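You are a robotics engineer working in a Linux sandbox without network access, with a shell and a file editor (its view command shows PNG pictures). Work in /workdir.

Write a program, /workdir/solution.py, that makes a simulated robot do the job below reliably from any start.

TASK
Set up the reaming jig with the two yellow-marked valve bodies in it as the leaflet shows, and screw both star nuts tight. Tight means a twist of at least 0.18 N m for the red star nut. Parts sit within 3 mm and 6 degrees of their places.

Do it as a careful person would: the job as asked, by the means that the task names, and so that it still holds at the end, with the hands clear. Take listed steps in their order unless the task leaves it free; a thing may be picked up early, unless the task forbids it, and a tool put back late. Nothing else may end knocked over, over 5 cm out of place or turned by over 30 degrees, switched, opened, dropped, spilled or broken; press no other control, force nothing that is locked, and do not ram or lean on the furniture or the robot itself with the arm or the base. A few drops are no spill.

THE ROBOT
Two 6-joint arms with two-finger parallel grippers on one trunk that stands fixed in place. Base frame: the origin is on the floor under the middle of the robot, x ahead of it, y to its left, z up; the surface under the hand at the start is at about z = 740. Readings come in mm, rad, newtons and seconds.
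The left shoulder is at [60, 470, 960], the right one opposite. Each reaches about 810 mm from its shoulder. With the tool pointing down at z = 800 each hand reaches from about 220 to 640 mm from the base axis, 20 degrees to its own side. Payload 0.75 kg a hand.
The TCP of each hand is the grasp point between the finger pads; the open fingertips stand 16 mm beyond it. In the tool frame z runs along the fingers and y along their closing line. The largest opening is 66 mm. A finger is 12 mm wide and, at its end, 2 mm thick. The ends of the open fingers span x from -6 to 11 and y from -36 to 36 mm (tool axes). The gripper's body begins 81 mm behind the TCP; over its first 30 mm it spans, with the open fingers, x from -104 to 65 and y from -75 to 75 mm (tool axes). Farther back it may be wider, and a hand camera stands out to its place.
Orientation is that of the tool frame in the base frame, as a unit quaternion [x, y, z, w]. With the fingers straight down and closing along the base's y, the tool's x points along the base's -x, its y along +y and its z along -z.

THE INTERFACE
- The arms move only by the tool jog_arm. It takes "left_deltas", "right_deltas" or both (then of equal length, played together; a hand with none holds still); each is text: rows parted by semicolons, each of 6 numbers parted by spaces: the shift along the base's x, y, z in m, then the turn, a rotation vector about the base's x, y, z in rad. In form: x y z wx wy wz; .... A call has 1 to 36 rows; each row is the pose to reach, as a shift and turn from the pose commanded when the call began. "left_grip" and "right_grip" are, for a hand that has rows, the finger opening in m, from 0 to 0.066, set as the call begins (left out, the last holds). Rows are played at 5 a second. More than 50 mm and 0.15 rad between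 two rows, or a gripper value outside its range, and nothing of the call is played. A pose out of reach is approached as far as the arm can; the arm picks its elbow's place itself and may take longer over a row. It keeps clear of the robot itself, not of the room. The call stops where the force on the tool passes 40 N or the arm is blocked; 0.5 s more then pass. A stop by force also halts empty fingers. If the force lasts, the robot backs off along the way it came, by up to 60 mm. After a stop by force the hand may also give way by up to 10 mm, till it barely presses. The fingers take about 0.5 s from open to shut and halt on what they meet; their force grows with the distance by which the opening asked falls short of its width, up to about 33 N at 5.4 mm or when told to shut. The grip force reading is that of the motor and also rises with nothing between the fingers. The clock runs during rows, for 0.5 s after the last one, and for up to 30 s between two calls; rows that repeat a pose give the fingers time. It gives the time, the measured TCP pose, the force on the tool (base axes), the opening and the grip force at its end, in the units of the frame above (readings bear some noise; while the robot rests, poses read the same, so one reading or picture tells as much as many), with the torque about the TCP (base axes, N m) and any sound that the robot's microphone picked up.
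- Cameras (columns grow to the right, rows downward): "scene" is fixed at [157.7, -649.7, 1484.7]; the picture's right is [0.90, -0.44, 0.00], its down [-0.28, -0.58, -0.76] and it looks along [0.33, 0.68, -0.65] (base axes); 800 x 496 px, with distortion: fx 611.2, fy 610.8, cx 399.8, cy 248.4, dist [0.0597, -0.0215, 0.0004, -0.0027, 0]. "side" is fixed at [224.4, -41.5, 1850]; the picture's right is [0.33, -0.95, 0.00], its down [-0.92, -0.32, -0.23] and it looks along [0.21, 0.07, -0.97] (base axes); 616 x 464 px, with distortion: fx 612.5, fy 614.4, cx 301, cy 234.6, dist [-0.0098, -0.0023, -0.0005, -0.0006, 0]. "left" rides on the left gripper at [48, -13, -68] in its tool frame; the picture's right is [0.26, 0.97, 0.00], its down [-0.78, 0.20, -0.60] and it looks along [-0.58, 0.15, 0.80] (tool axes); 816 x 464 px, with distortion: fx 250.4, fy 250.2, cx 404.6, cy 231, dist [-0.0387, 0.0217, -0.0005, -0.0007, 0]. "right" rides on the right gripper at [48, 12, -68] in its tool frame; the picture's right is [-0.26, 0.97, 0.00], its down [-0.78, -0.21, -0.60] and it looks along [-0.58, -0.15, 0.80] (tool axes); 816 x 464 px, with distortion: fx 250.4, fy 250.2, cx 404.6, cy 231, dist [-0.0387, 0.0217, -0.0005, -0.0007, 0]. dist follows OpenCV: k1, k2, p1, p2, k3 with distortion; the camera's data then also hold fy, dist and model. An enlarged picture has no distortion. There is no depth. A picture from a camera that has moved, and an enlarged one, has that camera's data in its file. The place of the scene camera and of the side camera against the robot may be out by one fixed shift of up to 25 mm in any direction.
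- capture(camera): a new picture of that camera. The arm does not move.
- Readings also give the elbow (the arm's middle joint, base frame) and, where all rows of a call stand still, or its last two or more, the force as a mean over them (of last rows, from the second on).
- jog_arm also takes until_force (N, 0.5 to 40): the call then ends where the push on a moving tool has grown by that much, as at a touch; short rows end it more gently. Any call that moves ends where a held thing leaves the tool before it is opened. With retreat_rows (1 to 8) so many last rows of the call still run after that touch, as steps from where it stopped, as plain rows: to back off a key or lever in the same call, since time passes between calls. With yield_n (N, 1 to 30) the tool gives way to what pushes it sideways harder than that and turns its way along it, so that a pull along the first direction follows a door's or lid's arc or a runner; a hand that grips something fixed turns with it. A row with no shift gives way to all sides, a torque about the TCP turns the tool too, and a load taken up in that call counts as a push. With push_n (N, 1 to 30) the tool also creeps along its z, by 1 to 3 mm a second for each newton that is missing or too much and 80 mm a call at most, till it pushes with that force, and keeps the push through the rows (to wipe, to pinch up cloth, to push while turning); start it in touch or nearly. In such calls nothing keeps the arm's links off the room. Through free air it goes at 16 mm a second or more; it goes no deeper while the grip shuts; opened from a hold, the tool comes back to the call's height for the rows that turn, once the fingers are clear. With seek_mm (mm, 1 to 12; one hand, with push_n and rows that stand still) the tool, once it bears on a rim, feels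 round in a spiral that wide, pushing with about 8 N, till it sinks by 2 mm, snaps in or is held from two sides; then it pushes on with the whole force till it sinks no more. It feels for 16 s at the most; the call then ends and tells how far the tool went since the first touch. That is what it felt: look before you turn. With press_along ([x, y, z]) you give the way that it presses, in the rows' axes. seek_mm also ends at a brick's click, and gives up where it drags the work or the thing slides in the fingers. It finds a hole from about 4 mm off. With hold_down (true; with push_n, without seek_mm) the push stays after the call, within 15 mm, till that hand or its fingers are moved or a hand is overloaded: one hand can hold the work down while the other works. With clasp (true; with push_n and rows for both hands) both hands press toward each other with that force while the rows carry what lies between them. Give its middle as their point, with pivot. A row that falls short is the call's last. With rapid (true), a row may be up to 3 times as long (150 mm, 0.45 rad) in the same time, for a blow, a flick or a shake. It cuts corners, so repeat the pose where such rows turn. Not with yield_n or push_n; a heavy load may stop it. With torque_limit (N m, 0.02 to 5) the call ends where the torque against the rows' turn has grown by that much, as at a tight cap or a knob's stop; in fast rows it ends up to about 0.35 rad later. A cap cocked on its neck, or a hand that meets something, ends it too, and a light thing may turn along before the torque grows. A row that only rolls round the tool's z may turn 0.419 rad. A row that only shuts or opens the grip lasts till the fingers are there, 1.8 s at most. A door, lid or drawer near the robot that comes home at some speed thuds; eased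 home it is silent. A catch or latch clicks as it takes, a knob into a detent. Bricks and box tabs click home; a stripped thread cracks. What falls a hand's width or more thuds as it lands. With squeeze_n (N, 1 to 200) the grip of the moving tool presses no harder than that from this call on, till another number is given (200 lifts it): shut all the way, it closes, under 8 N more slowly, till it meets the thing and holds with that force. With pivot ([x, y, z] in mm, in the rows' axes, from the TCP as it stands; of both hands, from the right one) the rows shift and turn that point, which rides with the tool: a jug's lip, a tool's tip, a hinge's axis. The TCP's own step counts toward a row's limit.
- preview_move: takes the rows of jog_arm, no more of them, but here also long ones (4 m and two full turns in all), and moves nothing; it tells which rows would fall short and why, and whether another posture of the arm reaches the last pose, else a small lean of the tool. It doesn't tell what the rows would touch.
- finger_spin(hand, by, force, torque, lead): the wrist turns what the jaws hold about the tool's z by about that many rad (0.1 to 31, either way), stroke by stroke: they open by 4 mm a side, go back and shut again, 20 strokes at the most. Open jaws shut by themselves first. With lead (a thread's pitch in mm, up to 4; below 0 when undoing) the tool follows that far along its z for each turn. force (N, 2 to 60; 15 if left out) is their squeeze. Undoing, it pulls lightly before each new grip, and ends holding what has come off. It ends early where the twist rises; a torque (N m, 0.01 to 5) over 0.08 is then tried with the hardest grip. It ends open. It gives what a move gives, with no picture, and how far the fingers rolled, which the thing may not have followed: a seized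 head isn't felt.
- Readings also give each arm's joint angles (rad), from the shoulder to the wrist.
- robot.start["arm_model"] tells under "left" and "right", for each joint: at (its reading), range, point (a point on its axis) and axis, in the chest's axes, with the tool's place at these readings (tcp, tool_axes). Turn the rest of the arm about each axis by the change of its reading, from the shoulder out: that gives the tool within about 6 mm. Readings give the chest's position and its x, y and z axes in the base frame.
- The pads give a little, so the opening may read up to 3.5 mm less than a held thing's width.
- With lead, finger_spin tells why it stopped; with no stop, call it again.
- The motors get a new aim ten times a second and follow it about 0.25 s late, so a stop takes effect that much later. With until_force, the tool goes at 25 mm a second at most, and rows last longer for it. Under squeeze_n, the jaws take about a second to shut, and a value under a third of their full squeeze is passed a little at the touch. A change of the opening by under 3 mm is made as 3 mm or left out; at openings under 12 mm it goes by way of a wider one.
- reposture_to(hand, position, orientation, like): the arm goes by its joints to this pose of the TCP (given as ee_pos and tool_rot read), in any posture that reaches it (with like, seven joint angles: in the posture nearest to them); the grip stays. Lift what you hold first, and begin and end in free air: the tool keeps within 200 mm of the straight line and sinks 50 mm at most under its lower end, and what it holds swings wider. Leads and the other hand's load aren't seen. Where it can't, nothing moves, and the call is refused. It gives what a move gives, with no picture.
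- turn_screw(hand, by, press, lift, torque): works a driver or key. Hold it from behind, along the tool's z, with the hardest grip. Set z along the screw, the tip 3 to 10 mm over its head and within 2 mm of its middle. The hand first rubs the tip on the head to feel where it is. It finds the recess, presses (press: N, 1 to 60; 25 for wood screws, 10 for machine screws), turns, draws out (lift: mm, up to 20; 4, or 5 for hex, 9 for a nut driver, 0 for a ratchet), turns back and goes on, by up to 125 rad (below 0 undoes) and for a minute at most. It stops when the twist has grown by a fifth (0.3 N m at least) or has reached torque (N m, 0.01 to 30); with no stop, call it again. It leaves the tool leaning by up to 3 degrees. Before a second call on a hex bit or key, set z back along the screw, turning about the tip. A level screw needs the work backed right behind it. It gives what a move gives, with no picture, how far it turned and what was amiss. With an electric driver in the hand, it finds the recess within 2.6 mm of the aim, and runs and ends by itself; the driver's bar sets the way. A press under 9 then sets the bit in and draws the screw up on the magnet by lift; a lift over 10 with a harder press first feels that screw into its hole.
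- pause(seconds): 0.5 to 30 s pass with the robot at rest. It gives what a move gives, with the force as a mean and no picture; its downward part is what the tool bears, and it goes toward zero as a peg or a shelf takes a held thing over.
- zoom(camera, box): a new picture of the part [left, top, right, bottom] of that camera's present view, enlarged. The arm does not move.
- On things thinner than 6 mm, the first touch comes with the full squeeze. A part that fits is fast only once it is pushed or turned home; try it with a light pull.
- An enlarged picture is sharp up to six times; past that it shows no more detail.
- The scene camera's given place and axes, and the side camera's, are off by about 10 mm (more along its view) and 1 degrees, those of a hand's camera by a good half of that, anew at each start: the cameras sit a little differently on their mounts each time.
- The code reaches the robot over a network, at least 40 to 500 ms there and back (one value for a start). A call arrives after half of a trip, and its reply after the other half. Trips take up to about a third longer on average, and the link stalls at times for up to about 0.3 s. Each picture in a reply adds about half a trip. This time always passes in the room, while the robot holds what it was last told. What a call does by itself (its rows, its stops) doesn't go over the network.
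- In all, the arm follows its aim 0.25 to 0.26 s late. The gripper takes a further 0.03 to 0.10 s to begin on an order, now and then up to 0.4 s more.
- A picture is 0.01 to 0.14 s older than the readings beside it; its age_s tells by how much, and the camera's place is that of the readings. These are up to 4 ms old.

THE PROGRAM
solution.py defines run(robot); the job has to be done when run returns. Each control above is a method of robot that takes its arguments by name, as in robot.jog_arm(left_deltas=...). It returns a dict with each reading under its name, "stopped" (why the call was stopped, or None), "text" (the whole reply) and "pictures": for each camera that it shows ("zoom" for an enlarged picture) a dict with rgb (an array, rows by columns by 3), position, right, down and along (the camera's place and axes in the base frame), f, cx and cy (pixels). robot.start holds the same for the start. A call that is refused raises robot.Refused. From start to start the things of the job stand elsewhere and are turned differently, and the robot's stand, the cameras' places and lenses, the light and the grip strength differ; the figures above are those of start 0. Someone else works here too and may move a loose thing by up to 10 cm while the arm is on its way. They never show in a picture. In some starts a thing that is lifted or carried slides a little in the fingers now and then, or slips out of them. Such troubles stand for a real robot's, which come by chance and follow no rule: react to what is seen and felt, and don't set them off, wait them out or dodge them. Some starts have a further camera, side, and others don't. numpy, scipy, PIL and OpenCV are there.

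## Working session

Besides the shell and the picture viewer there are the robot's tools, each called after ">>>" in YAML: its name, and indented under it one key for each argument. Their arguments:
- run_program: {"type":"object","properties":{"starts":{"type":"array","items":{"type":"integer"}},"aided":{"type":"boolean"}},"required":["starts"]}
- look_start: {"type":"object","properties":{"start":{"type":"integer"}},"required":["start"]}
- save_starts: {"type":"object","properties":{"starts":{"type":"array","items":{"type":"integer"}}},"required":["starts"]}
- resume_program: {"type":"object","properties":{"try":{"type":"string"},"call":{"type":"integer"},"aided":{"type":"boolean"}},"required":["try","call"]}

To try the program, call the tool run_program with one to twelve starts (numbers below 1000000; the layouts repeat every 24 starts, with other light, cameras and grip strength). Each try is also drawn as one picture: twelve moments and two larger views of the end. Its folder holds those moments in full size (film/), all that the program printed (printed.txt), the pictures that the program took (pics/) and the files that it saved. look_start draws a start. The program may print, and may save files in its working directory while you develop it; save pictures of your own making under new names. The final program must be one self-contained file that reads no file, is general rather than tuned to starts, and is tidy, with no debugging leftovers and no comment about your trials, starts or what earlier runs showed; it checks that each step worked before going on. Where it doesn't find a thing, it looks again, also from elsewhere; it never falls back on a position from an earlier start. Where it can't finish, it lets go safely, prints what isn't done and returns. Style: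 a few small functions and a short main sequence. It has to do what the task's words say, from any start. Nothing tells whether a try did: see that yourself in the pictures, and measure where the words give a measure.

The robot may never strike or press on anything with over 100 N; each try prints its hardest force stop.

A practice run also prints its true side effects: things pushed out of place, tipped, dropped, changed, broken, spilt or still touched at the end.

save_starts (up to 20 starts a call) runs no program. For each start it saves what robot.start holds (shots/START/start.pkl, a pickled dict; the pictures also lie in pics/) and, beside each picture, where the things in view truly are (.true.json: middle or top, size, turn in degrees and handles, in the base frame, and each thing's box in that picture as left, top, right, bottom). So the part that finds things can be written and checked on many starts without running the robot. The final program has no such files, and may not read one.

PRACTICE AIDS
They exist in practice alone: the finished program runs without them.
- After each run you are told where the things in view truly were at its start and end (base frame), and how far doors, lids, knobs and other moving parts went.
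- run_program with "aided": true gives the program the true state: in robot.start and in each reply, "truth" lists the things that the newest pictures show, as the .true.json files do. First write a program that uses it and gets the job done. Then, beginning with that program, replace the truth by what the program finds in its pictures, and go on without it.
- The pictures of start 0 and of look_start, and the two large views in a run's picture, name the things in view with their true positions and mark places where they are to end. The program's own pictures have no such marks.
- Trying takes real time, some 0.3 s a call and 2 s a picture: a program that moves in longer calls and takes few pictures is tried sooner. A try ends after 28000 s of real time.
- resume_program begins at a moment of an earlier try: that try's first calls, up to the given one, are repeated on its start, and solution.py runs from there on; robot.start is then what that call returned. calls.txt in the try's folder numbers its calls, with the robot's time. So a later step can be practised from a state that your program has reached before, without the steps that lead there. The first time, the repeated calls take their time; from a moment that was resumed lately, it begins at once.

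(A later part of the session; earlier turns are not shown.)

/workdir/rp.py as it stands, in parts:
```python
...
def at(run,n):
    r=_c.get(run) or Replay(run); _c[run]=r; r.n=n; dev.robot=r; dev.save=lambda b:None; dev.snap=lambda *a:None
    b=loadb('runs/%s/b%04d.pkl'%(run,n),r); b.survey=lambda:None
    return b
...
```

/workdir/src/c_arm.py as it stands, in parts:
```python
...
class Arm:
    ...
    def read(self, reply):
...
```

```bash
cd /workdir; cat src/h_work.py; cat build.py dev_solution.py
```

```text
from g_bench import *  #dev


# ---------------------------------------------------------------- taking and putting

# Fingers that are told to shut all the way would shoot a slipping thing off the table.
SQUEEZE = 7.
AIMS = np.r_[np.zeros((2, 3)), ring(1.5, 0, 4), ring(2.8, 0, 6)]


def locate(bench, arm, thing):
    """Looks at a loose thing from close by, and fails if it is not where it was."""
    before = thing.place
    view = bench.look(arm)
    if thing not in bench.things:
        raise Trouble(f'the {thing.kind.name} has gone')
    height = apply(thing.place, thing.kind.corners)[:, 2].min() - TABLE
    guess, sink = (raised(thing.place, -height), 1.) if height < 4 else (thing.place, 2.)
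    lean = .008 if thing.upright and (thing.kind is PILLAR or height < 4) else .05
    guesses = [(guess, 2.), (guess, 6.)]
    if thing.kind in (BUSH, NUT):
        guesses.append((guess @ pose(thing.kind.middle) @ UPSIDE_DOWN @ pose(-thing.kind.middle), 3.))
    fits = [refine(view, thing.kind, guess, bench.others(view, thing), slack, sink, lean) for guess, slack in guesses]
    log('  fits', *[share for _, share in fits])  #dev
    place, share = max(fits, key=lambda fit: fit[1] + .1 * (fit is fits[0]))
    log('  locate', before, place, share)  #dev
    dev.snap(view, bench, 'locate', [Thing(thing.kind, place)], thing)  #dev
    if share < .45:
        bench.lose(thing)
        raise Trouble(f'the {thing.kind.name} does not show')
    thing.place, thing.doubt = thing.kind.turned(place, before), norm(apply(inv(camera(view)), thing.middle))
    moved = untwist(inv(before) @ thing.place)
    if norm(moved[:3]) > 10 or norm(moved[3:]) > 12 * DEG:
        raise Trouble(f'the {thing.kind.name} lies otherwise')


def take(bench, move):
    arm, thing, width, tool = move.arm, move.source.thing, move.width, move.take
    approach = inv(thing.place) @ tool
    hover = apply(thing.place, thing.kind.corners)[:, 2].max() + 14 - apply(tool, PAD)[2]
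    outlook, points, wide = raised(tool, hover) @ pose((0, 0, -15)), bench.points(), min(66., width + 30)
    while room(arm, raised(outlook, -8), wide, points) < 5 and outlook[2, 3] < 1000:
        outlook = raised(outlook, 10)
    bench.travel(arm, outlook, wide)
    locate(bench, arm, thing)
    tool = thing.place @ approach
    if room(arm, tool, width + TAKING_PLAY, bench.points(thing)) < -1:
        raise Trouble(f'something is in the way of the {thing.kind.name}')
    arm.slide(raised(tool, hover - 5), opening=width + TAKING_PLAY)
    arm.settle(raised(tool, hover - 5), 2., 4.)
    if norm(arm.miss(tool)[:2]) > 5:
        raise Trouble('the hand does not come to its place')
    arm.slide(raised(tool, 1))
    arm.settle(tool, 1.2, 1.2, tries=2)
    if arm.miss(tool)[2] < -1.2:
        tool = raised(tool, -arm.miss(tool)[2])
        arm.ease(raised(tool, .8))
    with suppress(Trouble):
        arm.grip(width - SQUEEZE)
    log('  gripped', arm.gap, width, arm.miss(tool))  #dev
    if arm.reply['stopped'] or arm.empty() or arm.gap > width + 3:
        arm.grip(width + TAKING_PLAY)
        arm.slide(raised(tool, hover))
        bench.lose(thing)
        raise Trouble(f'the {thing.kind.name} is not between the fingers')
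    bench.things.remove(thing)
    arm.held, arm.grasp = thing, inv(arm.tool()) @ tool @ inv(move.grasp)
    arm.grasp[1, 3] = inv(move.grasp)[1, 3]
    arm.slide(raised(tool, move.source.rise))


def best_fit(view, kind, T, prior, moves, others):
    """Fits a thing from its expected pose and, if that does not convince, from other starts."""
    def fitted(start, reaches):
        share, fit = fit_thing(view, kind, T, prior, reaches, others, start)
        moved = untwist(inv(T) @ fit)
        return share - .02 * math.sqrt(moved @ inv(prior) @ moved), fit
    fits = [fitted(T, (3, 2)), fitted(T, (7, 4, 2))]
    if max(score for score, _ in fits) < .72:
        fits += [fitted(T @ move, (10, 5, 2)) for move in moves]
    return max(fits, key=lambda fit: fit[0])


def check_grasp(view):
    """Sees how the thing lies in the fingers."""
    arm = view.arm
    pads = inv(arm.grasp) @ pose(PAD)
    prior = adjoint(pads) @ spread(2.5, .7, 2.5, .02, .06, .03) @ adjoint(pads).T
    slips = [pads @ twist([x, 0, z, 0, pitch, 0]) @ inv(pads) for x, z, pitch in product((-4, 0, 4), (-4, 0, 4), (-.15, 0, .15))]
    share, T = best_fit(view, arm.held.kind, inv(arm.mount) @ arm.grasp, prior, slips, in_view(view, []))
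    d = untwist(pose(-PAD) @ arm.mount @ T @ inv(arm.grasp) @ pose(PAD)); log('  in hand', share, d[:3], np.degrees(d[3:]), arm.gap)  #dev
    if share < .35:
        raise Trouble(f'the {arm.held.kind.name} does not show in the fingers')
    arm.grasp = arm.mount @ T


def lower(arm, place, entry):
    """Lowers the held thing in light steps till it sinks no more. Gives how far above its place it stays."""
    tool, foot = place @ inv(arm.grasp), apply(arm.grasp, (0, 0, arm.held.kind.corners[:, 2].min()))
    stalls = 0
    trace = []  #dev
    for _ in range(30):
        miss = arm.miss(tool, foot)
        height, inside = -miss[2], -miss[2] < entry - 2.5
        trace.append(miss)  #dev
        if height < 0 or stalls > (1 if not entry else 4 if inside else 2):
            break
        if height > entry + 4.5 or (entry and height > entry + 1 and norm(miss[:2]) > .9 and not stalls):
            level = max(min(entry + 3, height), height - 7)
        else:
            level = max(height - (6 if height < entry - 6 and not stalls else 3.2 + stalls / 2), -3)
        shift = (ring(1.2, 0, 3)[stalls % 3] * (stalls > 0) - miss * (.6, .6, 0)) * inside
        arm.slide(pose(shift) @ raised(tool, level), touching=level < entry + 1 or stalls > 0)
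        stalls = stalls + 1 if level < height - 2 and height + arm.miss(tool, foot)[2] < .6 else 0
    log('  lower', *trace)  #dev
    return height


def let_go(bench, arm):
    """Opens the fingers where the thing stands, and lifts them off it."""
    thing, tool = arm.held, arm.tool()
    thing.place = tool @ arm.grasp
    bench.things.append(thing)
    arm.held = None
    arm.grip(arm.gap + 2 + PUTTING_PLAY)
    top = apply(thing.place, thing.kind.corners)[:, 2].max()
    arm.slide(raised(tool, top + 16 - apply(tool, PAD)[2]))
    return thing


def put(bench, arm, place, tool, entry):
    """Carries the held thing to a place and lets it in, aiming anew where it stays on a rim."""
    kind, blocked = arm.held.kind, 0
    place = kind.turned(place, tool @ arm.grasp, kind.choice)
    bench.travel(arm, raised(place @ inv(arm.grasp), entry + 14))
    for offset in AIMS:
        view = bench.look(arm)
        check_grasp(view)
        dev.snap(view, bench, 'above')  #dev
        seen = view.jig @ inv(bench.jig.place) @ place if view.jig is not None and entry else place
        if not entry and kind.shape.distance(apply(inv(place), bench.points())) < 5:
            raise Trouble('the place is not free')
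        height = lower(arm, pose(offset) @ seen, entry)
        if height < max(entry - 2.8, 3):
            return
        arm.slide(raised(place @ inv(arm.grasp), max(entry, height) + 8), touching=True)
        blocked += height > entry + 6
        if blocked > 1:
            break
    raise Trouble(f'the {kind.name} does not go in')


def seen_in_seat(bench, arm, thing):
    """Looks at a thing in the jig. Gives the share of its edges found, its pose, and the pose that it should have."""
    kind, view = thing.kind, bench.look(arm)
    eye = camera(view) if view.jig is None else bench.jig.place @ inv(view.jig) @ camera(view)
    place = kind.turned(raised(bench.jig.place @ thing.seat, -thing.sunk), thing.place, kind.choice)
    middle = adjoint(pose(kind.middle))
    prior = middle @ spread(3, 3, 4, *[1.5 / kind.radius] * 3) @ middle.T
    moves = [inv(place) @ thing.place] + [pose((x, y, min(kind.entry, 7))) for x, y in product((-3, 0, 3), repeat=2)]
    share, T = best_fit(view, kind, inv(eye) @ place, prior, moves, bench.others(view, thing))
    log('  seat', share, apply(inv(place) @ eye @ T, kind.middle) - kind.middle, np.degrees(tilt(place, eye @ T)))  #dev
    dev.snap(view, bench, 'seat', [Thing(kind, camera(view) @ T)], thing)  #dev
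    return share, eye @ T, place


def check_seat(bench, arm, thing):
    """Looks, twice if need be, whether a thing sits in its seat; if not, it counts as loose where it is."""
    for rise in (0, 25):
        if rise:
            arm.slide(raised(arm.tool(), rise) @ pose((12, 0, 0)))
        share, seen, place = seen_in_seat(bench, arm, thing)
        off = apply(seen, thing.kind.middle) - apply(place, thing.kind.middle)
        sight = apply(place, thing.kind.middle) - apply(arm.tool(), arm.mount[:3, 3])
        # Nothing can sit lower than its seat: that much of the offset is an error of distance.
        off -= min(off[2], 0) * sight / sight[2]
        if share > .45 and norm(off) < 3 and tilt(seen, place) < 5.5 * DEG:
            thing.place = place
            return
    thing.place, thing.seat = seen, None
    if share < .55:
        bench.lose(thing)
    raise Trouble(f'the {thing.kind.name} is not in its seat')


# ---------------------------------------------------------------- the star nuts

STEP, TWIST, WIDE = 10 * DEG, .33, 46.


def stroke_range(arm, place, grasp, points):
    """The longest stretch of yaws over which a hand can go round a nut's axis, from its clockwise end."""
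    tools = [place @ spin(0, 0, k * STEP) @ grasp for k in range(36)]
    qs = [arm.solve(tool) for tool in tools]
    fine = [arm.allows(q, -.1) and np.abs(q - last).max() < .45 and arm.aloft(tool) and room(arm, tool, WIDE, points, 8) > 6
            for tool, q, last in zip(tools, qs, np.roll(qs, 1, 0))]
    length, first = max(((fine * 2 + [False]).index(False, k) - k, k) for k in range(36))
    return first * STEP, (first + min(length - 1, 22)) * STEP


def plan_strokes(bench, nut):
    """The arm, the grasp and the stretch of yaws that suit a nut best."""
    place, points, plans = bench.jig.place @ nut.seat, bench.points(nut), []
    points = points[norm(points[:, :2] - place[:2, 3], axis=1) < 280]
    for arm, grasp in product(bench.arms, grasps(NUT)[0][:17]):
        low, high = stroke_range(arm, raised(place, -THREAD), grasp, points)
        plans.append(((high - low) * grasp[2, 2] ** 2, arm, grasp, low, high))
    merit, *plan = max(plans, key=lambda plan: plan[0])
    if merit <= 0:
        raise Trouble('no hand can turn the star nut')
    return plan


def swing(arm, place, grasp, start, end, sink=0.):
    """Takes the hand round a nut's axis."""
    shares = np.linspace(0, 1, math.ceil(abs(end - start) / .12) + 1)
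    arm.follow([arm.solve(raised(place, -sink * t) @ spin(0, 0, start + t * (end - start)) @ grasp) for t in shares], touching=True)


def stroke(arm, nut, place, grasp, start, end, feel):
    """Grips a nut and turns it clockwise, feeling for the twist near the end of its way. Gives the greatest twist."""
    tool = raised(place, -min(nut.sunk, THREAD)) @ spin(0, 0, start) @ grasp
    arm.slide(tool)
    arm.settle(tool, 1., 1., tries=3)
    arm.grip(0)
    if not 28 < arm.gap < 37:
        raise Trouble('the star nut is not between the fingers')
    yaw, felt = start, 0.
    while yaw > end + .01 and felt < TWIST:
        by = min(yaw - end, 1.5 * STEP if feel and nut.sunk > THREAD - 1 else 2 * PI)
        swing(arm, raised(place, -min(nut.sunk, THREAD) - 1.5), grasp, yaw, yaw - by, PITCH * by / (2 * PI))
        yaw, nut.sunk = yaw - by, nut.sunk + PITCH * by / (2 * PI)
        felt = max(felt, arm.reply[arm.name + '_wrist_torque'][2])
    log('  stroke', nut.sunk, inv(place) @ arm.tool() @ inv(grasp), felt, arm.gap)  #dev
    arm.grip(WIDE)
    swing(arm, raised(place, -min(nut.sunk, THREAD)), grasp, yaw, start)
    return felt


def screw(bench, nut, tight):
    """Screws a nut down to its washer, or on until the twist shows twice that it is tight."""
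    recover(bench)
    arm, grasp, low, high = plan_strokes(bench, nut)
    log('NOTE screw', arm.name, np.degrees(tilt(grasp, DOWN)), np.degrees(high - low), nut.sunk)  #dev
    bench.travel(arm, raised(bench.jig.place @ nut.seat, 22) @ spin(0, 0, high) @ grasp, WIDE)
    view = bench.look(arm)
    place = (bench.jig.place if view.jig is None else view.jig) @ nut.seat
    depth, twists = THREAD + (3 if tight else -.2), [0., 0.]
    while nut.sunk < depth - .01 and min(twists[-2:]) < TWIST:
        twists.append(stroke(arm, nut, place, grasp, high, max(low, high - (depth - nut.sunk) / PITCH * 2 * PI), tight))
    log('NOTE sunk', nut.sunk, *twists[-3:])  #dev
    nut.sunk = min(nut.sunk, THREAD + .5)
    arm.slide(raised(arm.tool(), 24))
    share, seen, place = seen_in_seat(bench, arm, nut)
    nut.place, high = place, seen[2, 3] - place[2, 3]
    if share > .4 and high > 3:
        nut.sunk = max(0., nut.sunk - high)
        raise Trouble('the star nut has not come down')
    # Weak fingers ride over the lobes of a tight nut a little short of the full twist.
    if share < .4 or (tight and sorted(twists[-4:])[-2] < TWIST - .06):
        raise Trouble('the star nut is not tight')


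# ---------------------------------------------------------------- the job

def resting_places(bench, kind, points, tipped=False):
    """Free poses in which a thing can be put down for a change of grasp, each with its depth of entry."""
    found = [(hole, kind.entry) for hole in bench.holes(kind) if kind is PILLAR]
    free = (bench.bare > 0).astype(np.uint8)
    free[tuple(((points[:, :2] - bench.cells[0, 0, :2]) / 10).round().astype(int).clip(0, np.array(free.shape) - 1).T)] = 0
    space = 10 * cv2.distanceTransform(free, cv2.DIST_L2, 5) - min(kind.radius, 40)
    cost = norm(bench.cells - (340, 0, TABLE), axis=2) + 3 * np.maximum(50 - space, 0) + 1e4 * (space < 12)
    for number in range(7):
        spot = bench.cells[np.unravel_index(cost.argmin(), cost.shape)]
        cost += 1e4 * (norm(bench.cells - spot, axis=2) < 80)
        near = points[norm(points - spot, axis=1) < kind.radius + 100]
        for rest in kind.rests[:3 if tipped and number < 4 else 1]:
            for yaw in np.arange(0, (kind.period if rest[2, 2] > .9 else 2 * PI) - .01, PI / 4) if rest[2, 2] < .9 or kind.period else [0]:
                place = flat(*spot, yaw) @ rest
                if rest[2, 2] > -.9 and kind.shape.distance(apply(inv(place), near)) > 8:
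                    found.append((place, 0.))
    return found


def obstacles(bench, without=None, after=None):
    """Points on what stands in the way now, or once the steps up to a kind are done."""
    kinds = STEPS[:STEPS.index(after) + 1] if after else []
    return np.concatenate([bench.points(without)] + [apply(bench.jig.place @ seat, kind.shape.skin()) for kind in kinds for seat in kind.seats])


def source(bench, thing, after=None):
    entry = thing.kind.entry * (thing.middle[2] > TABLE + PLATE + 10)
    return Station(bench, thing.kind, thing.place, obstacles(bench, thing, after), entry, thing=thing)


def open_seats(bench, kind):
    return [seat for seat in kind.seats if not any(thing.seat is seat for thing in bench.built(kind))]


def plan(bench, things, seats, early=False):
    """For each seat, the first move on the best way of one of the things to it. Early, they go to a resting place first."""
    kind, sources = things[0].kind, [source(bench, thing) for thing in things]
    points = obstacles(bench, things[0] if len(things) == 1 else None, STEPS[STEPS.index(kind) - 1] if early and kind is not VEE else None)
    places = resting_places(bench, kind, points, kind is PILLAR or not all(thing.upright for thing in things))
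    for seat in seats:
        target = Station(bench, kind, bench.jig.place @ seat, points, kind.entry, PUTTING_PLAY, seat)
        if seat is seats[0] or kind is PILLAR:
            stops = [Station(bench, kind, place, points, entry) for place, entry in places if norm(place - target.place) > 1]
        move = route(sources, stops, target, not early)
        if move:
            yield move, seat


def set_down(bench, arm):
    """Puts the held thing on a free place, upright if the grasp allows."""
    kind, points = arm.held.kind, bench.points()
    places = [(place @ spin(0, 0, 2 * PI * k / kind.turns), entry)
              for place, entry in resting_places(bench, kind, points, True) for k in range(kind.turns)]
    tools = np.array([place for place, _ in places]).reshape(-1, 4, 4) @ inv(arm.grasp)
    costs = strain(arm, tools, 28) + bench.grudge(arm, tools) + [10 * (place[2, 2] < .9) for place, _ in places]
    for k in np.argsort(costs)[:np.count_nonzero(costs < np.inf)]:
        if room(arm, tools[k], arm.gap + PUTTING_PLAY, points) > 4:
            bench.failures.append((arm, tools[k]))
            put(bench, arm, places[k][0], tools[k], places[k][1])
            bench.failures.pop()
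            return let_go(bench, arm)
    raise Trouble(f'no place for the {kind.name}')


def recover(bench):
    """After a failed move: frees the hands, and finds what has fallen."""
    for arm in bench.arms:
        if arm.held and arm.empty():
            arm.held.place = arm.tool() @ arm.grasp
            log('NOTE lost', arm.held.place)  #dev
            bench.lose(arm.held)
            arm.held = None
        if arm.held:
            set_down(bench, arm)
    if bench.fallen:
        bench.search(bench.fallen)


def accept_seated(bench, kind):
    """Counts as built in what has come to sit in a seat by itself."""
    for thing, seat in product(bench.loose(kind), open_seats(bench, kind)):
        if thing.upright and norm(thing.middle - apply(bench.jig.place @ seat, kind.middle)) < 7:
            with suppress(Trouble):
                arm = bench.look_at(thing.middle, 0, 35 * DEG, 140).arm
                thing.seat = seat
                check_seat(bench, arm, thing)


def carry(bench, move):
    """Takes a thing from one station to another."""
    thing, arm, tool = move.source.thing, move.arm, move.take
    log('MOVE', thing.kind.name, thing.place, 'relay' if move.target.seat is None else move.target.seat[:2, 3], move.target.place, arm.name, move.width, move.cost, move.take, move.put)  #dev
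    bench.last = origin = thing.middle
    try:
        take(bench, move)
        tool = move.put
        put(bench, arm, move.target.place, tool, move.target.entry)
    except Trouble:
        if norm(thing.middle - origin) < 10 and not (arm.held and arm.empty()):
            bench.failures.append((arm, tool))
        raise
    let_go(bench, arm)
    if move.target.seat is not None:
        thing.seat = move.target.seat
        check_seat(bench, arm, thing)


def move_aside(bench, things):
    """Takes the first of these things that can be moved to a resting place."""
    for thing in things:
        for move, _ in plan(bench, [thing], open_seats(bench, thing.kind)[:1], early=True):
            carry(bench, move)
            return True
    return False


def fetch_early(bench, kind):
    """Brings out from behind the jig what could hardly be reached over it after this step."""
    def barred(thing):
        return source(bench, thing, thing.kind).ease() > 4 and source(bench, thing, kind).ease() > source(bench, thing).ease() + 1

    recover(bench)
    for _ in range(4):
        near = [thing for thing in bench.loose() if thing.kind in STEPS and thing.kind is not PILLAR
                and norm(thing.middle - bench.jig.middle) < 260 and barred(thing)]
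        if not move_aside(bench, sorted(near, key=lambda thing: source(bench, thing).ease())):
            return


def build(bench, kind):
    """Brings one more thing of a kind into the jig; the hardest seat comes first."""
    dev.save(bench)  #dev
    recover(bench)
    bench.search(kind)
    accept_seated(bench, kind)
    seats = open_seats(bench, kind)
    things = sorted(bench.loose(kind), key=lambda thing: thing.doubt)[:len(seats)]
    things = [thing for thing in things if bench.on_jig(thing.middle)][:1] or things
    if seats and not things:
        raise Trouble(f'no {kind.name} was found')
    for _ in range(4 if seats else 0):
        move, seat = max(plan(bench, things, seats), key=lambda planned: planned[0].cost, default=(None, None))
        if not move:
            near = [other for other in bench.loose() if other.kind in STEPS[2:] and 1 < norm(other.middle - things[0].middle) < 150]
            move_aside(bench, sorted(near, key=lambda other: norm(other.middle - things[0].middle)))
            break
        carry(bench, move)
        if move.target.seat is not None:
            return
        things, seats = [move.source.thing], [seat]
    if seats:
        raise Trouble(f'no way to bring a {kind.name} to its seat')


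def insist(tries, step, *arguments):
    """Repeats a step till it works."""
    for left in reversed(range(tries)):
        try:
            return step(*arguments)
        except Trouble as trouble:
            log('TROUBLE', trouble)  #dev
            if not left:
                raise


def withdraw(bench):
    """Sets down what the hands hold and takes them clear."""
    with suppress(Trouble):
        insist(3, recover, bench)
    for arm in bench.arms if bench.jig else ():
        with suppress(Trouble):
            insist(3, bench.travel_alone, arm, arm.parking)


def job(bench):
    bench.survey()
    for kind in STEPS:
        with suppress(Trouble):
            insist(4, fetch_early, bench, kind)
        while open_seats(bench, kind):
            insist(7, build, bench, kind)
    # One nut screwed home alone would tip the bridge, so both are run down before either is tightened.
    first, second = bench.built(NUT)
    for nut, tight in ((first, False), (second, True), (first, True)):
        dev.save(bench)  #dev
        insist(3, screw, bench, nut, tight)


def run(robot):
    bench = Bench(robot)
    try:
        job(bench)
    except Trouble as trouble:
        missing = [kind.name for kind in STEPS if len(bench.built(kind)) < len(kind.seats)]
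        print(f'Not done: {trouble}. Still to go in: {", ".join(missing) or "nothing"}; the star nuts are not both tight.')
    withdraw(bench)
import re
out=[]
for f in 'a_geo b_models c_arm d_see f_plan g_bench h_work'.split():
    for l in open('/workdir/src/%s.py'%f):
        if l.rstrip().endswith('#dev'): continue
        out.append(l)
s=''.join(out)
s=re.sub(r'\n{4,}','\n\n\n',s)
open('/workdir/final.py','w').write(s); print(len(s.splitlines()),'lines'); compile(s,'final','exec')
import sys; sys.path[:0]=['/workdir','/workdir/src']
from devrun import *
def run(robot):
    robot,bench=begin(robot)
    try:
        if bench is None: bench=Bench(robot)
        else: bench.survey=lambda:None
        try: job(bench); log('NOTE DONE')
        except Trouble as e: log('NOTE FAILED',e)
        withdraw(bench); log('NOTE end')
    except End: log('NOTE LIMIT')
    except Exception: log(traceback.format_exc()[-500:])
```

```bash
cd /workdir; sed -n 70,128p src/b_models.py; cat devrun.py devlog.py rec.py rp.py t28.py lg.py
```

```text
def valve_shape():
    valve = Shape().barrel(13.6, 38, 49.3, rims=()).barrel(13.6, 49.3, 51, rims=(1,), r1=12.2).circle(10.2, 51)
    valve.prism(ring(15.5, 28.2, 6)[:, [1, 0, 2]], [0, 0, 7.3]).solid(ring(12, 2), ring(12, 38))
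    for yaw in (0, PI, -PI / 2):
        T = flat(0, 0, 12, yaw) @ spin(0, PI / 2, 0)
        valve.barrel(10.4, 12, 23, T, rims=()).barrel(11.2, 24, 36.2, T, rims=())
        valve.barrel(11.2, 36.2, 38, T, rims=(1,), r1=9.4).circle(7.3, 38, T)
    return valve


def bridge_shape():
    bridge = Shape().prism(rectangle(292, 40, 0), [0, 0, 12], 2)
    for k, (x, r) in product((-1, 1), ((132, 7.4), (102, 5.8), (50, 11.2))):
        bridge.circle(r, 12, flat(k * x, 0))
    return bridge


def bush_shape():
    bush = Shape().barrel(10, 0, 11).barrel(14.7, 11, 22.4, rims=(0,))
    return bush.circle(14.35, 22.9).circle(8.45, 23).circle(7.15, 22.4).circle(7.3, 0)


def washer_shape():
    return Shape().barrel(12, 0, 7.8).circle(5.3, 8)


def nut_shape():
    star = ring(1, 0, 56) * (16.45 + 1.5 * np.cos(np.arange(56) * PI / 4))[:, None]
    nut = Shape().barrel(9.2, 0, 8.8, rims=(0,)).loop(star + [0, 0, 8.8], 9).loop(star + [0, 0, 18.1], 9)
    return nut.solid(ring(16.4, 8.8), ring(16.4, 18.1), ring(14, 19.8)).circle(8.8, 20).circle(5.3, 20)


ROUND = 48


class Kind:
    """A sort of thing. Its frame has the origin under its middle as it stands in the jig.

    turns: how many yaws are as good as each other; period: the yaw after which it looks the same;
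    holds: (yaw of the closing line, width, height of the fingertips); entry: the way from first touch to its seat;
    tipped: turns that lay it on its other faces.
    """

    def __init__(self, name, shape, colour, period, turns=1, holds=(), seats=(), entry=0., weight=0., tipped=()):
        self.name, self.shape, self.colour, self.period, self.turns = name, shape, colour, period, turns
        self.holds, self.seats, self.entry, self.weight = holds, seats, entry, weight
        self.choice = 2 * PI / turns if turns < ROUND else 0
        self.corners = np.concatenate(shape.corners)
        self.middle = (self.corners.min(0) + self.corners.max(0)) / 2
        self.radius = norm(self.corners - self.middle, axis=1).max()
        self.rests = [pose((*-apply(R, self.middle)[:2], -apply(R, self.corners)[:, 2].min())) @ R for R in (np.eye(4), *tipped)]

    def turned(self, place, like, period=None):
        """Of the poses that look the same as this one, the nearest to another."""
        R, period = place[:3, :3].T @ like[:3, :3], self.period if period is None else period
        yaw = math.atan2(R[1, 0] - R[0, 1], R[0, 0] + R[1, 1])
        return place @ spin(0, 0, round(yaw / period) * period if period else yaw)

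import sys,os,pickle,copyreg,traceback,json; sys.path[:0]=['/workdir','/workdir/src']
from h_work import *
from rec import Recorder,End
import b_models
KINDS={k.name:k for k in vars(b_models).values() if isinstance(k,Kind)}
def kind_of(n): return KINDS[n]
copyreg.pickle(Kind,lambda k:(kind_of,(k.name,)))
def snap(view,bench,tag,extra=(),without=None):
    im=view.rgb[:,:,::-1].copy(); J=getattr(view,'jig',None)
    ts=[(Thing(JIG,bench.jig.place if J is None else J),(0,255,255))]+[(t,(255,0,255)) for t in [*bench.things,*bench.carried(view),*extra] if t is not without]
    al=in_view(view,[t for t,_ in ts])
    for k,(t,c) in enumerate(ts):
        T=al[k+1][1]; P,_=view.visible(t.kind.shape,T,al[:k+1]+al[k+2:])
        for u in view.pixels(apply(T,P)): cv2.circle(im,(int(u[0]*16),int(u[1]*16)),5,c,-1,cv2.LINE_AA,4)
    cv2.imwrite('s%04d_%s.jpg'%(dev.robot.n,tag),im[::-1,::-1],[1,92])
dev.snap=snap
def save(bench):
    bench.__dict__.pop('survey',None)
    rs=[a.robot for a in bench.arms]
    for a in bench.arms: a.robot=None
    pickle.dump(bench,open('b%04d.pkl'%dev.robot.n,'wb'))
    for a,r in zip(bench.arms,rs): a.robot=r
dev.save=save
def loadb(path,robot=None):
    b=pickle.load(open(path,'rb'))
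    for a,o in zip(b.arms,b.arms[::-1]):
        a.robot=robot; a.partner=o
        if not hasattr(a,'adrift'): a.adrift=True; a.slack=a.slack*0
    b.arms=tuple(b.arms); b.__dict__.setdefault("upset",set())
    for t in b.things:
        if not hasattr(t,'sunk'): t.sunk=0.
        if t.seat is not None: t.seat=min(t.kind.seats,key=lambda s:norm(s-t.seat))
    return b
def begin(robot):
    robot=dev.robot=Recorder(robot); dev.f=open('log.txt','w')
    if robot.start['t']>0:
        run,n,*m=open('/workdir/resume.txt').read().split(); robot.n=int((m or [n])[0])
        b=loadb('/workdir/runs/%s/b%04d.pkl'%(run,int(n)),robot)
        for a in b.arms if m else (): a.read(robot.start); a.aim=a.q-a.give(a.q)[0]; a.adrift=True
        return robot,b
    return robot,None
dev.nuts=lambda: [(t['centre'],t['yaw']) for t in dev.robot.truth or [] if 'nut' in t['name']]

def truth(kind,place):
    ts=[t for t in dev.robot.truth or [] if kind.name.split()[-1] in t['name']] if dev.robot and place is not None else []
    return min(((t['centre'],t['yaw']) for t in ts),key=lambda c:norm(c[0]-apply(place,kind.middle)),default='')
dev.truth=truth
import numpy as np,time
class dev: guesses=[]; f=None; robot=None; quiet=False; snap=save=lambda *a:None
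def log(*a):
    def fmt(x):
        if isinstance(x,np.ndarray):
            if x.shape==(4,4): return '<%.1f %.1f %.1f y%.1f t%.1f>'%(*x[:3,3],np.degrees(np.arctan2(x[1,0],x[0,0])),np.degrees(np.arccos(min(1,abs(x[2,2])))))
            return '['+' '.join('%.1f'%v for v in x.ravel())+']'
        return '%.2f'%x if isinstance(x,float) else str(x)
    if dev.quiet: return
    r=dev.robot; print(('%4d %5.0f'%(r.n,r.t) if r else ''),*map(fmt,a),file=dev.f,flush=True)
import pickle,cv2,time,numpy as np
def pack(r):
    r=dict(r)
    if 'pictures' in r: r['pictures']={k:{**p,'rgb':cv2.imencode('.png',p['rgb'],[cv2.IMWRITE_PNG_COMPRESSION,1])[1]} for k,p in r['pictures'].items()}
    return r
def unpack(r):
    r=dict(r)
    if 'pictures' in r: r['pictures']={k:{**p,'rgb':cv2.imdecode(p['rgb'],1)} for k,p in r['pictures'].items()}
    return r
class Recorder:
    def __init__(s,robot):
        s.robot=robot; s.start=robot.start; s.Refused=robot.Refused; s.f=open('rec.pkl','wb'); s.n=0; s.limit=1500; s.t=0; s.truth=None
        pickle.dump(('start',{},pack(robot.start)),s.f)
    def __getattr__(s,name):
        def call(**k):
            if s.n>s.limit: raise End()
            r=getattr(s.robot,name)(**k); s.n+=1; s.t=r.get('t',s.t); s.truth=r.get('truth',s.truth); pickle.dump((name,k,pack(r)),s.f); s.f.flush(); return r
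        return call
def load(run):
    import glob
    f=open(glob.glob(f'/workdir/runs/{run}/rec.pkl')[0],'rb'); out=[]
    try:
        while True: out.append(pickle.load(f))
    except EOFError: return out
class End(BaseException): pass
class Replay:
    class Refused(Exception): pass
    def __init__(s,run): s.log=load(run); s.start=unpack(s.log[0][2]); s.n=0; s.t=0; s.truth=None
    def __getattr__(s,name):
        def call(**k):
            if s.n+1>=len(s.log): raise End()
            if s.log[s.n+1][0]!=name:
                if name!='capture': return unpack(next(l[2] for l in s.log[s.n::-1] if 't' in l[2]))
                while s.log[s.n+1][0]!=name: s.n+=1
            s.n+=1; r=unpack(s.log[s.n][2]); s.t=r.get('t',s.t); s.truth=r.get('truth',s.truth); return r
        return call
# replay helpers
from devrun import *
from rec import Replay,End,unpack,load
import h_work,d_see,g_bench,glob
np.set_printoptions(precision=2,suppress=True,linewidth=170)
_c={}
def at(run,n):
    r=_c.get(run) or Replay(run); _c[run]=r; r.n=n; dev.robot=r; dev.save=lambda b:None; dev.snap=lambda *a:None
    b=loadb('runs/%s/b%04d.pkl'%(run,n),r); b.survey=lambda:None
    return b
def draw(view,shape,T,h=60,others=(),size=320):
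    c=view.pixels(apply(T,np.concatenate(shape.corners).mean(0))); k=size/2/h
    M=np.array([[-k,0,size/2+k*c[0]],[0,-k,size/2+k*c[1]]]); im=cv2.warpAffine(view.rgb[:,:,::-1].copy(),M,(size,size),flags=cv2.INTER_CUBIC)
    for u in view.pixels(apply(T,view.visible(shape,T,others)[0])): cv2.circle(im,tuple((M@[*u,1]*16).astype(int)),14,(255,0,255),-1,cv2.LINE_AA,4)
    return im
# finder on recorded examines: t28.py run:bcall:cap,cap,cap:kind ...
from rp import *
from mm import tile
ims=[];names=[]; dev.quiet=True
for a in sys.argv[1:]:
    run,bn,caps,kn=a.split(':'); b=at(run,int(bn)); r=dev.robot; kind=globals()[kn]; sights=[]
    for n in map(int,caps.split(',')):
        name,k,rep=r.log[n]; arm=[x for x in b.arms if x.name==k['camera']][0]; arm.held=None
        arm.read(r.log[n-1][2]); r.n=n-1; view=arm.look(); b.align(view)
        b.things=[t for t in b.things if t.kind is not kind or t.seat is not None or norm(view.pixels(apply(inv(camera(view)),t.middle))-(406,174))>70]
        ss=[s for p,s in b.strangers(view,kind)]
        sights+=sorted(ss,key=lambda s:norm(centre_of(s.blob)-(406,200)))[:1]
    dev.guesses.clear(); t0=time.time() if 0 else 0
    sc,P=pose_from(kind,sights)
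    for g in sorted(dev.guesses,key=lambda g:-g[0])[:5]: print('%.2f'%g[0],g[1],apply(g[2],kind.middle),g[2][:3,2],g[3])
    print()
    for s in sights: ims.append(draw(s.view,kind.shape,inv(s.eye)@P,40,s.others,240)); names.append('%.2f'%sc)
tile('view/a.png',ims,6,1.,names)
import sys,glob,re
# lg.py run [from [to]] : compact log; only moves with something odd unless a range is given
run=sys.argv[1]; a=int(sys.argv[2]) if len(sys.argv)>2 else 0; b=int(sys.argv[3]) if len(sys.argv)>3 else 1e9; full=len(sys.argv)>2
for d in sorted(glob.glob('/workdir/runs/%s*'%run)):
    lines=['']; 
    for l in open(d+'/log.txt'):
        w=l.split()
        if not w: continue
        if not w[0].isdigit(): lines[-1]+=' !'+l.strip()[:150]; continue
        n=int(w[0])
        if not a<=n<=b or len(w)<3: continue
        k=w[2]; r=' '.join(w[3:])
        if k=='MOVE':
            m=re.search(r'(relay|\[.*?\]) <.*?> (left|right) (\d+) (\S+) .* t(\S+)>$',r); lines.append('%d %s %s %s%s c%s t%s:'%(n,{'vee':'vee','washer':'wash'}.get(w[3],w[4][:4]),m[1].replace('.0',''),m[2][0],m[3],m[4][:-1],m[5][:-2]))
        elif k=='in': v=re.findall(r'-?[\d.]+',r); lines[-1]+=' H%s(%s,%s,p%s)'%(v[0].lstrip('0'),v[1],v[3],v[5])
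        elif k=='lower': v=re.findall(r'\[(.*?)\]',r); lines[-1]+=' L%d[%s]'%(len(v),v[-1])
        elif k=='seat': lines[-1]+=' S'+r[1:]
        elif k=='NOTE' and w[3]=='screw': lines.append('%d screw %s t%s r%s'%(n,w[4][0],w[5][:-3],w[6][:-3]))
        elif k=='NOTE' and w[3] in('sunk','DONE','end'): lines[-1]+=' '+r+(' %ss'%w[1] if w[3]=='end' else '')
        elif k in('TROUBLE','gone','NOTE'): lines[-1]+=' !%d %s'%(n,r.replace('the ','')[:60] if k!='gone' else 'gone '+r[:9])
        elif k not in('cal','settle','new','locate','gripped','direct','jig','left','right','stroke','fits'): lines[-1]+=' !'+l.strip()[:200]
    print('==',d.split('/')[-1],len(lines)-1,'moves')
    for l in lines:
        if l and (full or '!' in l or l.count(' L')>1 or l.count(' S')>1 or 'screw' in l): print(l)
```

```bash
cd /workdir; python lg.py 033_start109 2>/dev/null | tail -60 | cut -c1-200
```

```text
== 033_start109 23 moves
188 vee [-23 10] l14 c3.8 t30: !205 gone guide bus H.80(-0.2,2.5,p1.4) L6[-1.3 -0.5 1.6] S.93 [0.2 -0.1 -1.2] 2.49
304 body relay r27 c10.3 t41: !316 ease H.72(1.5,2.1,p-0.6) L5[-1.9 -0.9 -2.0]
375 plat [0 10] l40 c3.6 t30: H.85(0.2,-0.5,p0.1) !390 out of reach !391 stopped in row 7 (left hand): force on tool passed its limit H.87(-0.1,0.2,p-8.4) L6[0.2 -0.3 -1.3]
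403 plat [0 10] l40 c5.2 t37: H.83(-0.3,0.2,p0.3) L19[-1.2 0.6 0.4] S.89 [-0.2 -0.0 -0.6] 1.06 !458 examined 3 0.93 <452.3 -317.8 738.6 y0.0 t0.1> [0.0 -0.0 1.0
521 wash [-102 10] l24 c0.3 t16: H.81(-0.6,1.1,p-2.3) L14[-1.8 5.1 -18.7] S.27 [-4.7 -1.6 5.5] 7.38 S.32 [-4.7 -2.5 5.2] 6.59 !553 washer is not in its seat !568 examined 1 0 None None !633 examined 1
701 wash [-102 10] l24 c0.3 t16: H.74(-1.1,1.1,p-1.8) L13[-0.8 0.6 2.7] S.89 [0.7 1.3 0.9] 3.63 !797 no washer was found !860 no washer was found !922 no washer was found !989 no washer was found !104
```

```bash
cd /workdir; awk '$1>=375 && $1<=403 || $1>=521 && $1<=640' runs/033_start109/log.txt | cut -c1-420 | grep -v settle
```

```text
 375   734    cal 0.84 [-0.1 -0.0 -0.4] [0.2 0.1 0.0] 1.93
 375   734   seat 0.96 [-0.1 0.5 0.1] 0.29
 375   734 MOVE bridge plate <373.6 19.9 739.9 y64.7 t0.1> [0.0 10.0] <518.0 6.7 824.0 y-88.9 t0.0> left 40 3.65 <377.7 28.5 756.5 y-115.3 t30.1> <517.8 16.1 840.7 y-88.9 t30.0>
 381   755    cal 0.75 [-0.0 0.1 -0.0] [0.0 -0.0 0.1] 0.41
 381   755   fits 0.94 0.94
 381   755   locate <373.6 19.9 739.9 y64.7 t0.1> <374.2 20.6 739.4 y64.5 t0.3> 0.94
 386   762   gripped 39.70 40 [-0.9 -0.6 -0.2]
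 390   770    cal 0.92 [0.2 -0.5 -0.1] [-0.1 -0.0 0.1] 0.63
 390   770   in hand 0.85 [0.2 -0.2 -0.5] [3.5 0.1 2.2] 39.70
 390   770 TROUBLE out of reach
 391   774 TROUBLE stopped in row 7 (left hand): the force on the tool passed its limit at 40 N (the readings are from after the stop); the commanded pose is now the measured one
 396   784   in hand 0.87 [-0.1 0.0 0.2] [-0.2 -8.4 -0.5] 39.70
 401   790   lower [-0.2 -0.1 -14.4] [1.0 -0.5 -5.9] [1.6 -0.6 -3.1] [0.4 -0.3 -1.4] [0.3 -0.3 -1.4] [0.2 -0.3 -1.3]
 403   794 MOVE bridge plate <349.8 290.3 741.3 y-0.7 t0.6> [0.0 10.0] <518.0 6.7 824.0 y-88.9 t0.0> left 40 5.28 <360.4 290.4 757.0 y179.0 t37.3> <517.8 17.2 839.7 y-88.9 t37.0>
 521   987 MOVE washer <342.0 3.2 740.5 y52.6 t0.8> [-102.0 10.0] <516.0 108.6 836.0 y-88.9 t0.0> left 24 0.35 <341.6 3.3 760.2 y119.9 t15.7> <515.8 108.9 855.7 y136.1 t16.0>
 527  1007    cal 0.66 [-0.1 0.4 -0.0] [0.0 -0.0 -0.0] 0.49
 527  1007   fits 0.76 0.75
 527  1007   locate <342.0 3.2 740.5 y52.6 t0.8> <342.8 0.9 739.7 y52.6 t0.7> 0.76
 531  1014   gripped 22.50 24 [0.4 0.3 -0.3]
 535  1020    cal 0.80 [-0.3 0.2 -0.2] [0.3 -0.2 0.1] 9.73
 535  1020   in hand 0.81 [-0.6 0.1 1.1] [-0.1 -2.3 0.0] 22.50
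 548  1035   lower [-0.4 0.4 -36.3] [0.3 -1.2 -28.0] [0.1 1.5 -27.0] [-1.7 -2.4 -26.0] [0.4 1.9 -26.5] [-0.6 0.0 -26.9] [1.2 2.0 -24.0] [0.1 0.1 -23.0] [1.8 3.2 -20.3] [1.7 3.3 -19.8] [1.3 3.9 -19.2] [0.3 4.0 -19.5] [-0.7 4.8 -19.1] [-1.8 5.1 -18.7]
 551  1039    cal 0.83 [-0.5 0.1 0.0] [0.3 -0.1 0.1] 6.19
 551  1039   seat 0.27 [-4.7 -1.6 5.5] 7.38
 553  1041    cal 0.84 [-0.1 0.2 -0.3] [0.1 -0.3 0.2] 6.98
 553  1041   seat 0.32 [-4.7 -2.5 5.2] 6.59
 553  1041 TROUBLE the washer is not in its seat
 557  1046    cal 0.82 [-0.7 -0.7 0.4] [-0.1 0.1 0.1] 3.19
 560  1051    cal 0.82 [-0.8 -0.0 0.9] [0.3 0.2 0.3] 14.37
 564  1057    cal 0.65 [-0.4 -0.4 0.7] [-0.1 -0.2 -0.1] 5.05
 568  1065    cal 0.80 [-1.0 0.2 0.9] [0.2 0.1 0.2] 8.57
 568  1065 NOTE examined 1 0 None None 
 572  1072    cal 0.79 [-0.2 -0.2 1.1] [0.1 -0.1 0.1] 3.93
 575  1078    cal 0.82 [-0.9 -0.3 0.8] [0.1 0.1 0.2] 9.77
 579  1084    cal 0.87 [0.4 0.4 0.6] [0.2 -0.2 0.2] 4.74
 583  1090    cal 0.75 [-0.4 0.4 0.5] [-0.0 -0.0 0.1] 1.09
 586  1097    cal 0.84 [-0.5 -0.3 0.8] [0.1 0.2 0.1] 6.17
 590  1103    cal 0.84 [0.3 -0.0 -0.5] [0.2 -0.1 0.0] 4.21
 594  1111    cal 0.90 [0.1 0.3 0.4] [0.0 -0.0 0.0] 0.12
 598  1118    cal 0.76 [0.8 -0.3 1.6] [0.1 -0.2 -0.1] 2.79
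 604  1132    cal 0.82 [-0.1 -0.5 0.4] [-0.0 -0.0 0.1] 1.34
 608  1139    cal 0.91 [-1.5 0.2 -0.1] [0.0 -0.1 -0.0] 7.86
 612  1147    cal 0.80 [-0.6 0.2 1.1] [0.1 0.1 0.0] 0.64
 616  1154    cal 0.88 [-1.4 1.3 2.3] [0.1 0.2 -0.1] 7.55
 622  1169    cal 0.77 [-0.1 -0.2 0.6] [-0.1 -0.1 0.1] 1.32
 625  1173    cal 0.81 [-0.5 -0.1 0.4] [0.2 0.2 0.3] 9.79
 629  1179    cal 0.64 [0.2 -0.4 0.6] [-0.0 -0.4 -0.2] 7.15
 633  1188    cal 0.77 [-0.3 0.2 0.3] [0.2 -0.1 0.1] 3.38
 633  1188 NOTE examined 1 0 None None 
 637  1195    cal 0.78 [-0.5 -0.2 0.3] [0.0 0.1 0.1] 1.26
 640  1200    cal 0.84 [-0.7 -0.3 0.6] [0.2 0.1 0.2] 9.22
```

```bash
cd /workdir; cat calls.py; python - <<'E'
from rp import *
for n in (375,403,521):
    b=at('033_start109',n)
    for a in b.arms: print(n,a.name,a.slack*1000,a.bias*1000)
r=dev.robot
a=b.arms[0]
for n in range(533,549):
    name,k,rep=r.log[n]
    if 'left_joint angles' in rep:
        a.read(rep); print(n,name,a.q*1000,rep['left_wrist_force'])
E
```

```text
import sys,numpy as np
from rec import load
L=load(sys.argv[1]); 
for n in range(int(sys.argv[2]),int(sys.argv[3])+1):
    name,k,r=L[n]
    if name=='capture': print(n,'cap'); continue
    h=k.get('hand') or ('left' if 'left_deltas' in k else 'right')
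    rows=k.get(h+'_deltas','').split(';')
    print(n,name[:3],h[0],'%.0f'%r['t'],r[h+'_ee_pos'],'g',r[h+'_finger_gap'],'F',np.round(r[h+'_wrist_force']).astype(int),np.delete(r[h+'_joint angles'],2).round(2),len(rows),np.round(np.array(rows[-1].split()[:3],float)*1000,1),(r['stopped'] or '')[:70])
375 left [ 0.58 -0.23 -1.08 -0.3  -0.7  -0.39] [-0.17 -0.43  1.16  0.24 -2.29 -0.55]
375 right [ 0.32 -0.05 -0.02 -0.25 -2.   -0.75] [ 0.11  0.21 -3.1  -0.18  1.48 -0.  ]Traceback (most recent call last):
  File "<stdin>", line 3, in <module>
  File "/workdir/rp.py", line 9, in at
    b=loadb('runs/%s/b%04d.pkl'%(run,n),r); b.survey=lambda:None
  File "/workdir/devrun.py", line 25, in loadb
    b=pickle.load(open(path,'rb'))
                  ~~~~^^^^^^^^^^^
FileNotFoundError: [Errno 2] No such file or directory: 'runs/033_start109/b0403.pkl'
```

```bash
cd /workdir; ls runs/033_start109/*.pkl | tr '\n' ' ' | sed 's/runs.033_start109.//g'; python - <<'E'
from rp import *
for n in (375,521):
    b=at('033_start109',n)
    for a in b.arms: print(n,a.name,a.slack*1000,a.bias*1000)
r=dev.robot
a=b.arms[0]
for n in range(533,549):
    name,k,rep=r.log[n]
    if 'left_joint angles' in rep:
        a.read(rep); print(n,name,a.q*1000,rep['left_wrist_force'], k['left_deltas'].split(';')[-1] if 'left_deltas' in k else '')
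E
```

```text
b0032.pkl b0069.pkl b0097.pkl b0142.pkl b0188.pkl b0213.pkl b0235.pkl b0279.pkl b0328.pkl b0349.pkl b0375.pkl b0390.pkl b0391.pkl b0435.pkl b0480.pkl b0503.pkl b0553.pkl b0732.pkl b0797.pkl b0860.pkl b0922.pkl b0989.pkl b1049.pkl b1111.pkl rec.pkl 375 left [ 0.58 -0.23 -1.08 -0.3  -0.7  -0.39] [-0.17 -0.43  1.16  0.24 -2.29 -0.55]
375 right [ 0.32 -0.05 -0.02 -0.25 -2.   -0.75] [ 0.11  0.21 -3.1  -0.18  1.48 -0.  ]Traceback (most recent call last):
  File "<stdin>", line 3, in <module>
  File "/workdir/rp.py", line 9, in at
    b=loadb('runs/%s/b%04d.pkl'%(run,n),r); b.survey=lambda:None
  File "/workdir/devrun.py", line 25, in loadb
    b=pickle.load(open(path,'rb'))
                  ~~~~^^^^^^^^^^^
FileNotFoundError: [Errno 2] No such file or directory: 'runs/033_start109/b0521.pkl'
```

```bash
cd /workdir; python - <<'E'
from rp import *
for n in (435,503,553):
    b=at('033_start109',n)
    for a in b.arms: print(n,a.name,a.slack*1000,a.bias*1000)
r=dev.robot
a=b.arms[0]
for n in range(533,549):
    name,k,rep=r.log[n]
    if 'left_joint angles' in rep:
        a.read(rep); print(n,name,a.q*1000,rep['left_wrist_force'], k['left_deltas'].split(';')[-1] if 'left_deltas' in k else '')
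E
```

```text
435 left [ 0.82 -2.   -1.04  0.21 -0.21 -0.04] [ 0.39 -3.57  2.71  0.5  -1.16 -1.42]
435 right [ 0.02  0.08  0.36 -0.31 -2.   -0.75] [-1.49 -0.61  1.57  0.25  0.94 -0.  ]
503 left [ 2.14 -0.93 -0.96  0.54 -0.61  0.94] [-3.   -0.26 -0.14  0.7   0.   -3.6 ]
503 right [-0.94  0.71 -1.53 -1.53 -1.69 -0.56] [ 0.07 -2.18  3.73 -0.86 -3.1   1.02]
553 left [ 1.   -0.23 -0.27 -0.34 -1.9   0.02] [ 1.34 -0.77  1.14  0.69 -1.36  4.78]
553 right [ 0.01  0.48  0.12 -1.61  0.58 -0.1 ] [-3.17  0.36 -3.07  0.38  0.89  0.2 ]
533 jog_arm [ 659.97  708.92 1012.49   25.43 1166.01 -122.  ] [-6.6, 5.3, -1.7]  0.171558 0.106599 0.120920 -0.000287 0.017888 0.271300
534 jog_arm [ 663.67  721.62 1051.81   28.67 1109.36 -120.  ] [1.2, -0.9, 2.0]  -0.004181 -0.003723 -0.023300 0.000855 0.004811 -0.001144
536 jog_arm [ 663.85  768.37  985.25   22.97 1181.14 -115.  ] [-7.0, 4.3, -0.5]  0.002328 0.000147 -0.003158 0.034155 0.029799 -0.001253
537 jog_arm [ 665.17  771.91  983.12   29.   1173.59 -113.  ] [-4.4, 2.9, 1.2]  0.000592 -0.002276 -0.002335 -0.010784 -0.001268 0.001604
538 jog_arm [ 659.94  775.9   977.62   24.02 1183.28 -126.  ] [-4.1, 3.2, -1.2]  0.002585 0.005831 -0.000751 0.012034 0.001162 -0.001920
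539 jog_arm [ 667.13  774.59  979.27   25.99 1177.4  -117.  ] [1.7, -1.1, -2.6]  -0.003811 -0.006365 0.017055 -0.026527 -0.019143 0.001616
540 jog_arm [ 662.61  773.35  980.07   28.46 1178.43 -113.  ] [5.9, -3.9, -0.5]  0.003210 0.004696 -0.000272 0.000781 0.000996 0.009571
541 jog_arm [ 667.42  777.11  982.43   27.68 1175.08 -115.  ] [-0.8, 0.5, 1.1]  -0.004977 -0.002414 -0.022697 0.022715 0.026291 -0.014893
542 jog_arm [ 663.02  776.45  987.41   30.23 1170.17 -122.  ] [5.2, -4.1, -2.6]  0.004590 0.002272 0.020269 -0.020812 -0.026543 0.007787
543 jog_arm [ 671.67  777.68  994.84   21.83 1157.19 -105.  ] [0.5, -0.8, 1.7]  -0.004113 -0.001704 -0.023875 0.023406 0.024582 -0.002337
544 jog_arm [ 671.62  778.59  994.82   21.95 1156.24 -105.  ] [-2.5, 2.7, 3.0]  0.001518 0.000558 -0.002072 -0.004095 0.000767 0.002107
545 jog_arm [ 670.1   777.32  999.97   28.03 1147.08 -108.  ] [2.8, -2.0, 11.1]  -0.001102 0.001464 -0.003741 0.003329 0.004249 0.000012
546 jog_arm [ 670.42  784.87  984.33   23.93 1159.53 -108.  ] [-2.6, 2.0, 0.3]  0.003946 -0.001678 0.005129 -0.002639 -0.011828 0.002144
547 jog_arm [ 668.48  788.2   979.93   30.07 1157.9  -110.  ] [-7.1, 5.3, 3.9]  -0.000679 -0.000312 -0.003561 -0.000850 0.007366 -0.002192
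548 jog_arm [ 669.76  787.63  983.46   24.5  1148.32 -110.  ] [-1.0, 0.2, 8.8]  -0.001360 0.001924 -0.004605 0.008474 0.002351 -0.001067
```

```bash
cd /workdir; grep -H -B12 "NOTE lost" runs/0[23]*/log.txt | grep -E "MOVE|NOTE lost" | sed -E 's/runs.//; s/.log.txt//; s/ +/ /g' | awk '/MOVE/{m=$0} /lost/{split(m,a," "); print $1,$2,a[5],a[6],a[7],a[8],a[9],"->",$6,$7,$8,$9,$10}' | cut -c1-150; python lg.py 033 | grep -c MOVE
```

```text
022_start12: 147 vee block <370.5 -0.1 738.6 -> <474.8 -131.1 776.5 y-178.5 t0.2>
022_start12: 365 vee block <368.1 1.3 738.9 -> <370.8 2.8 761.7 y134.9 t0.8>
022_start12:2564 3794 block <368.3 2.3 739.6 y135.3 -> -10.7 831.2 y118.4 t2.3> 
025_start1: 126 vee block <307.2 405.6 739.7 -> <324.8 394.9 845.9 y33.5 t0.5>
025_start4: 233 guide pillar <525.7 73.7 759.8 -> <530.7 72.6 790.1 y58.7 t1.6>
029_start1: 338 guide bush <279.4 59.5 737.4 -> <325.5 70.9 789.1 y49.9 t0.5>
029_start1: 382 guide bush <359.5 -70.2 739.4 -> <404.6 -20.8 858.3 y40.3 t0.5>
031_start5: 39 vee block <324.6 128.8 739.6 -> <326.7 128.4 760.6 y112.8 t0.6>
031_start5: 268 guide pillar <544.8 249.2 758.4 -> <546.2 248.9 787.2 y79.2 t0.8>
031_start8: 374 guide bush <461.8 -283.1 739.2 -> <459.9 -280.5 761.5 y0.0 t0.4>
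031_start8: 488 washer <371.7 1.6 740.5 y22.4 -> <436.5 34.4 808.9 y27.1 t0.6>
031_start8: 607 star nut <381.5 2.0 740.4 -> <470.3 60.7 832.2 y31.8 t0.4>
031_start8: 633 star nut <380.3 -280.7 738.1 -> <456.5 -184.3 790.6 y41.0 t16.6>
033_start111: 297 guide pillar <400.6 40.3 753.6 -> <402.1 39.0 783.9 y89.9 t0.5>
033_start119: 68 vee block <407.1 482.0 739.5 -> <497.5 380.7 797.2 y68.7 t5.5>
0
```

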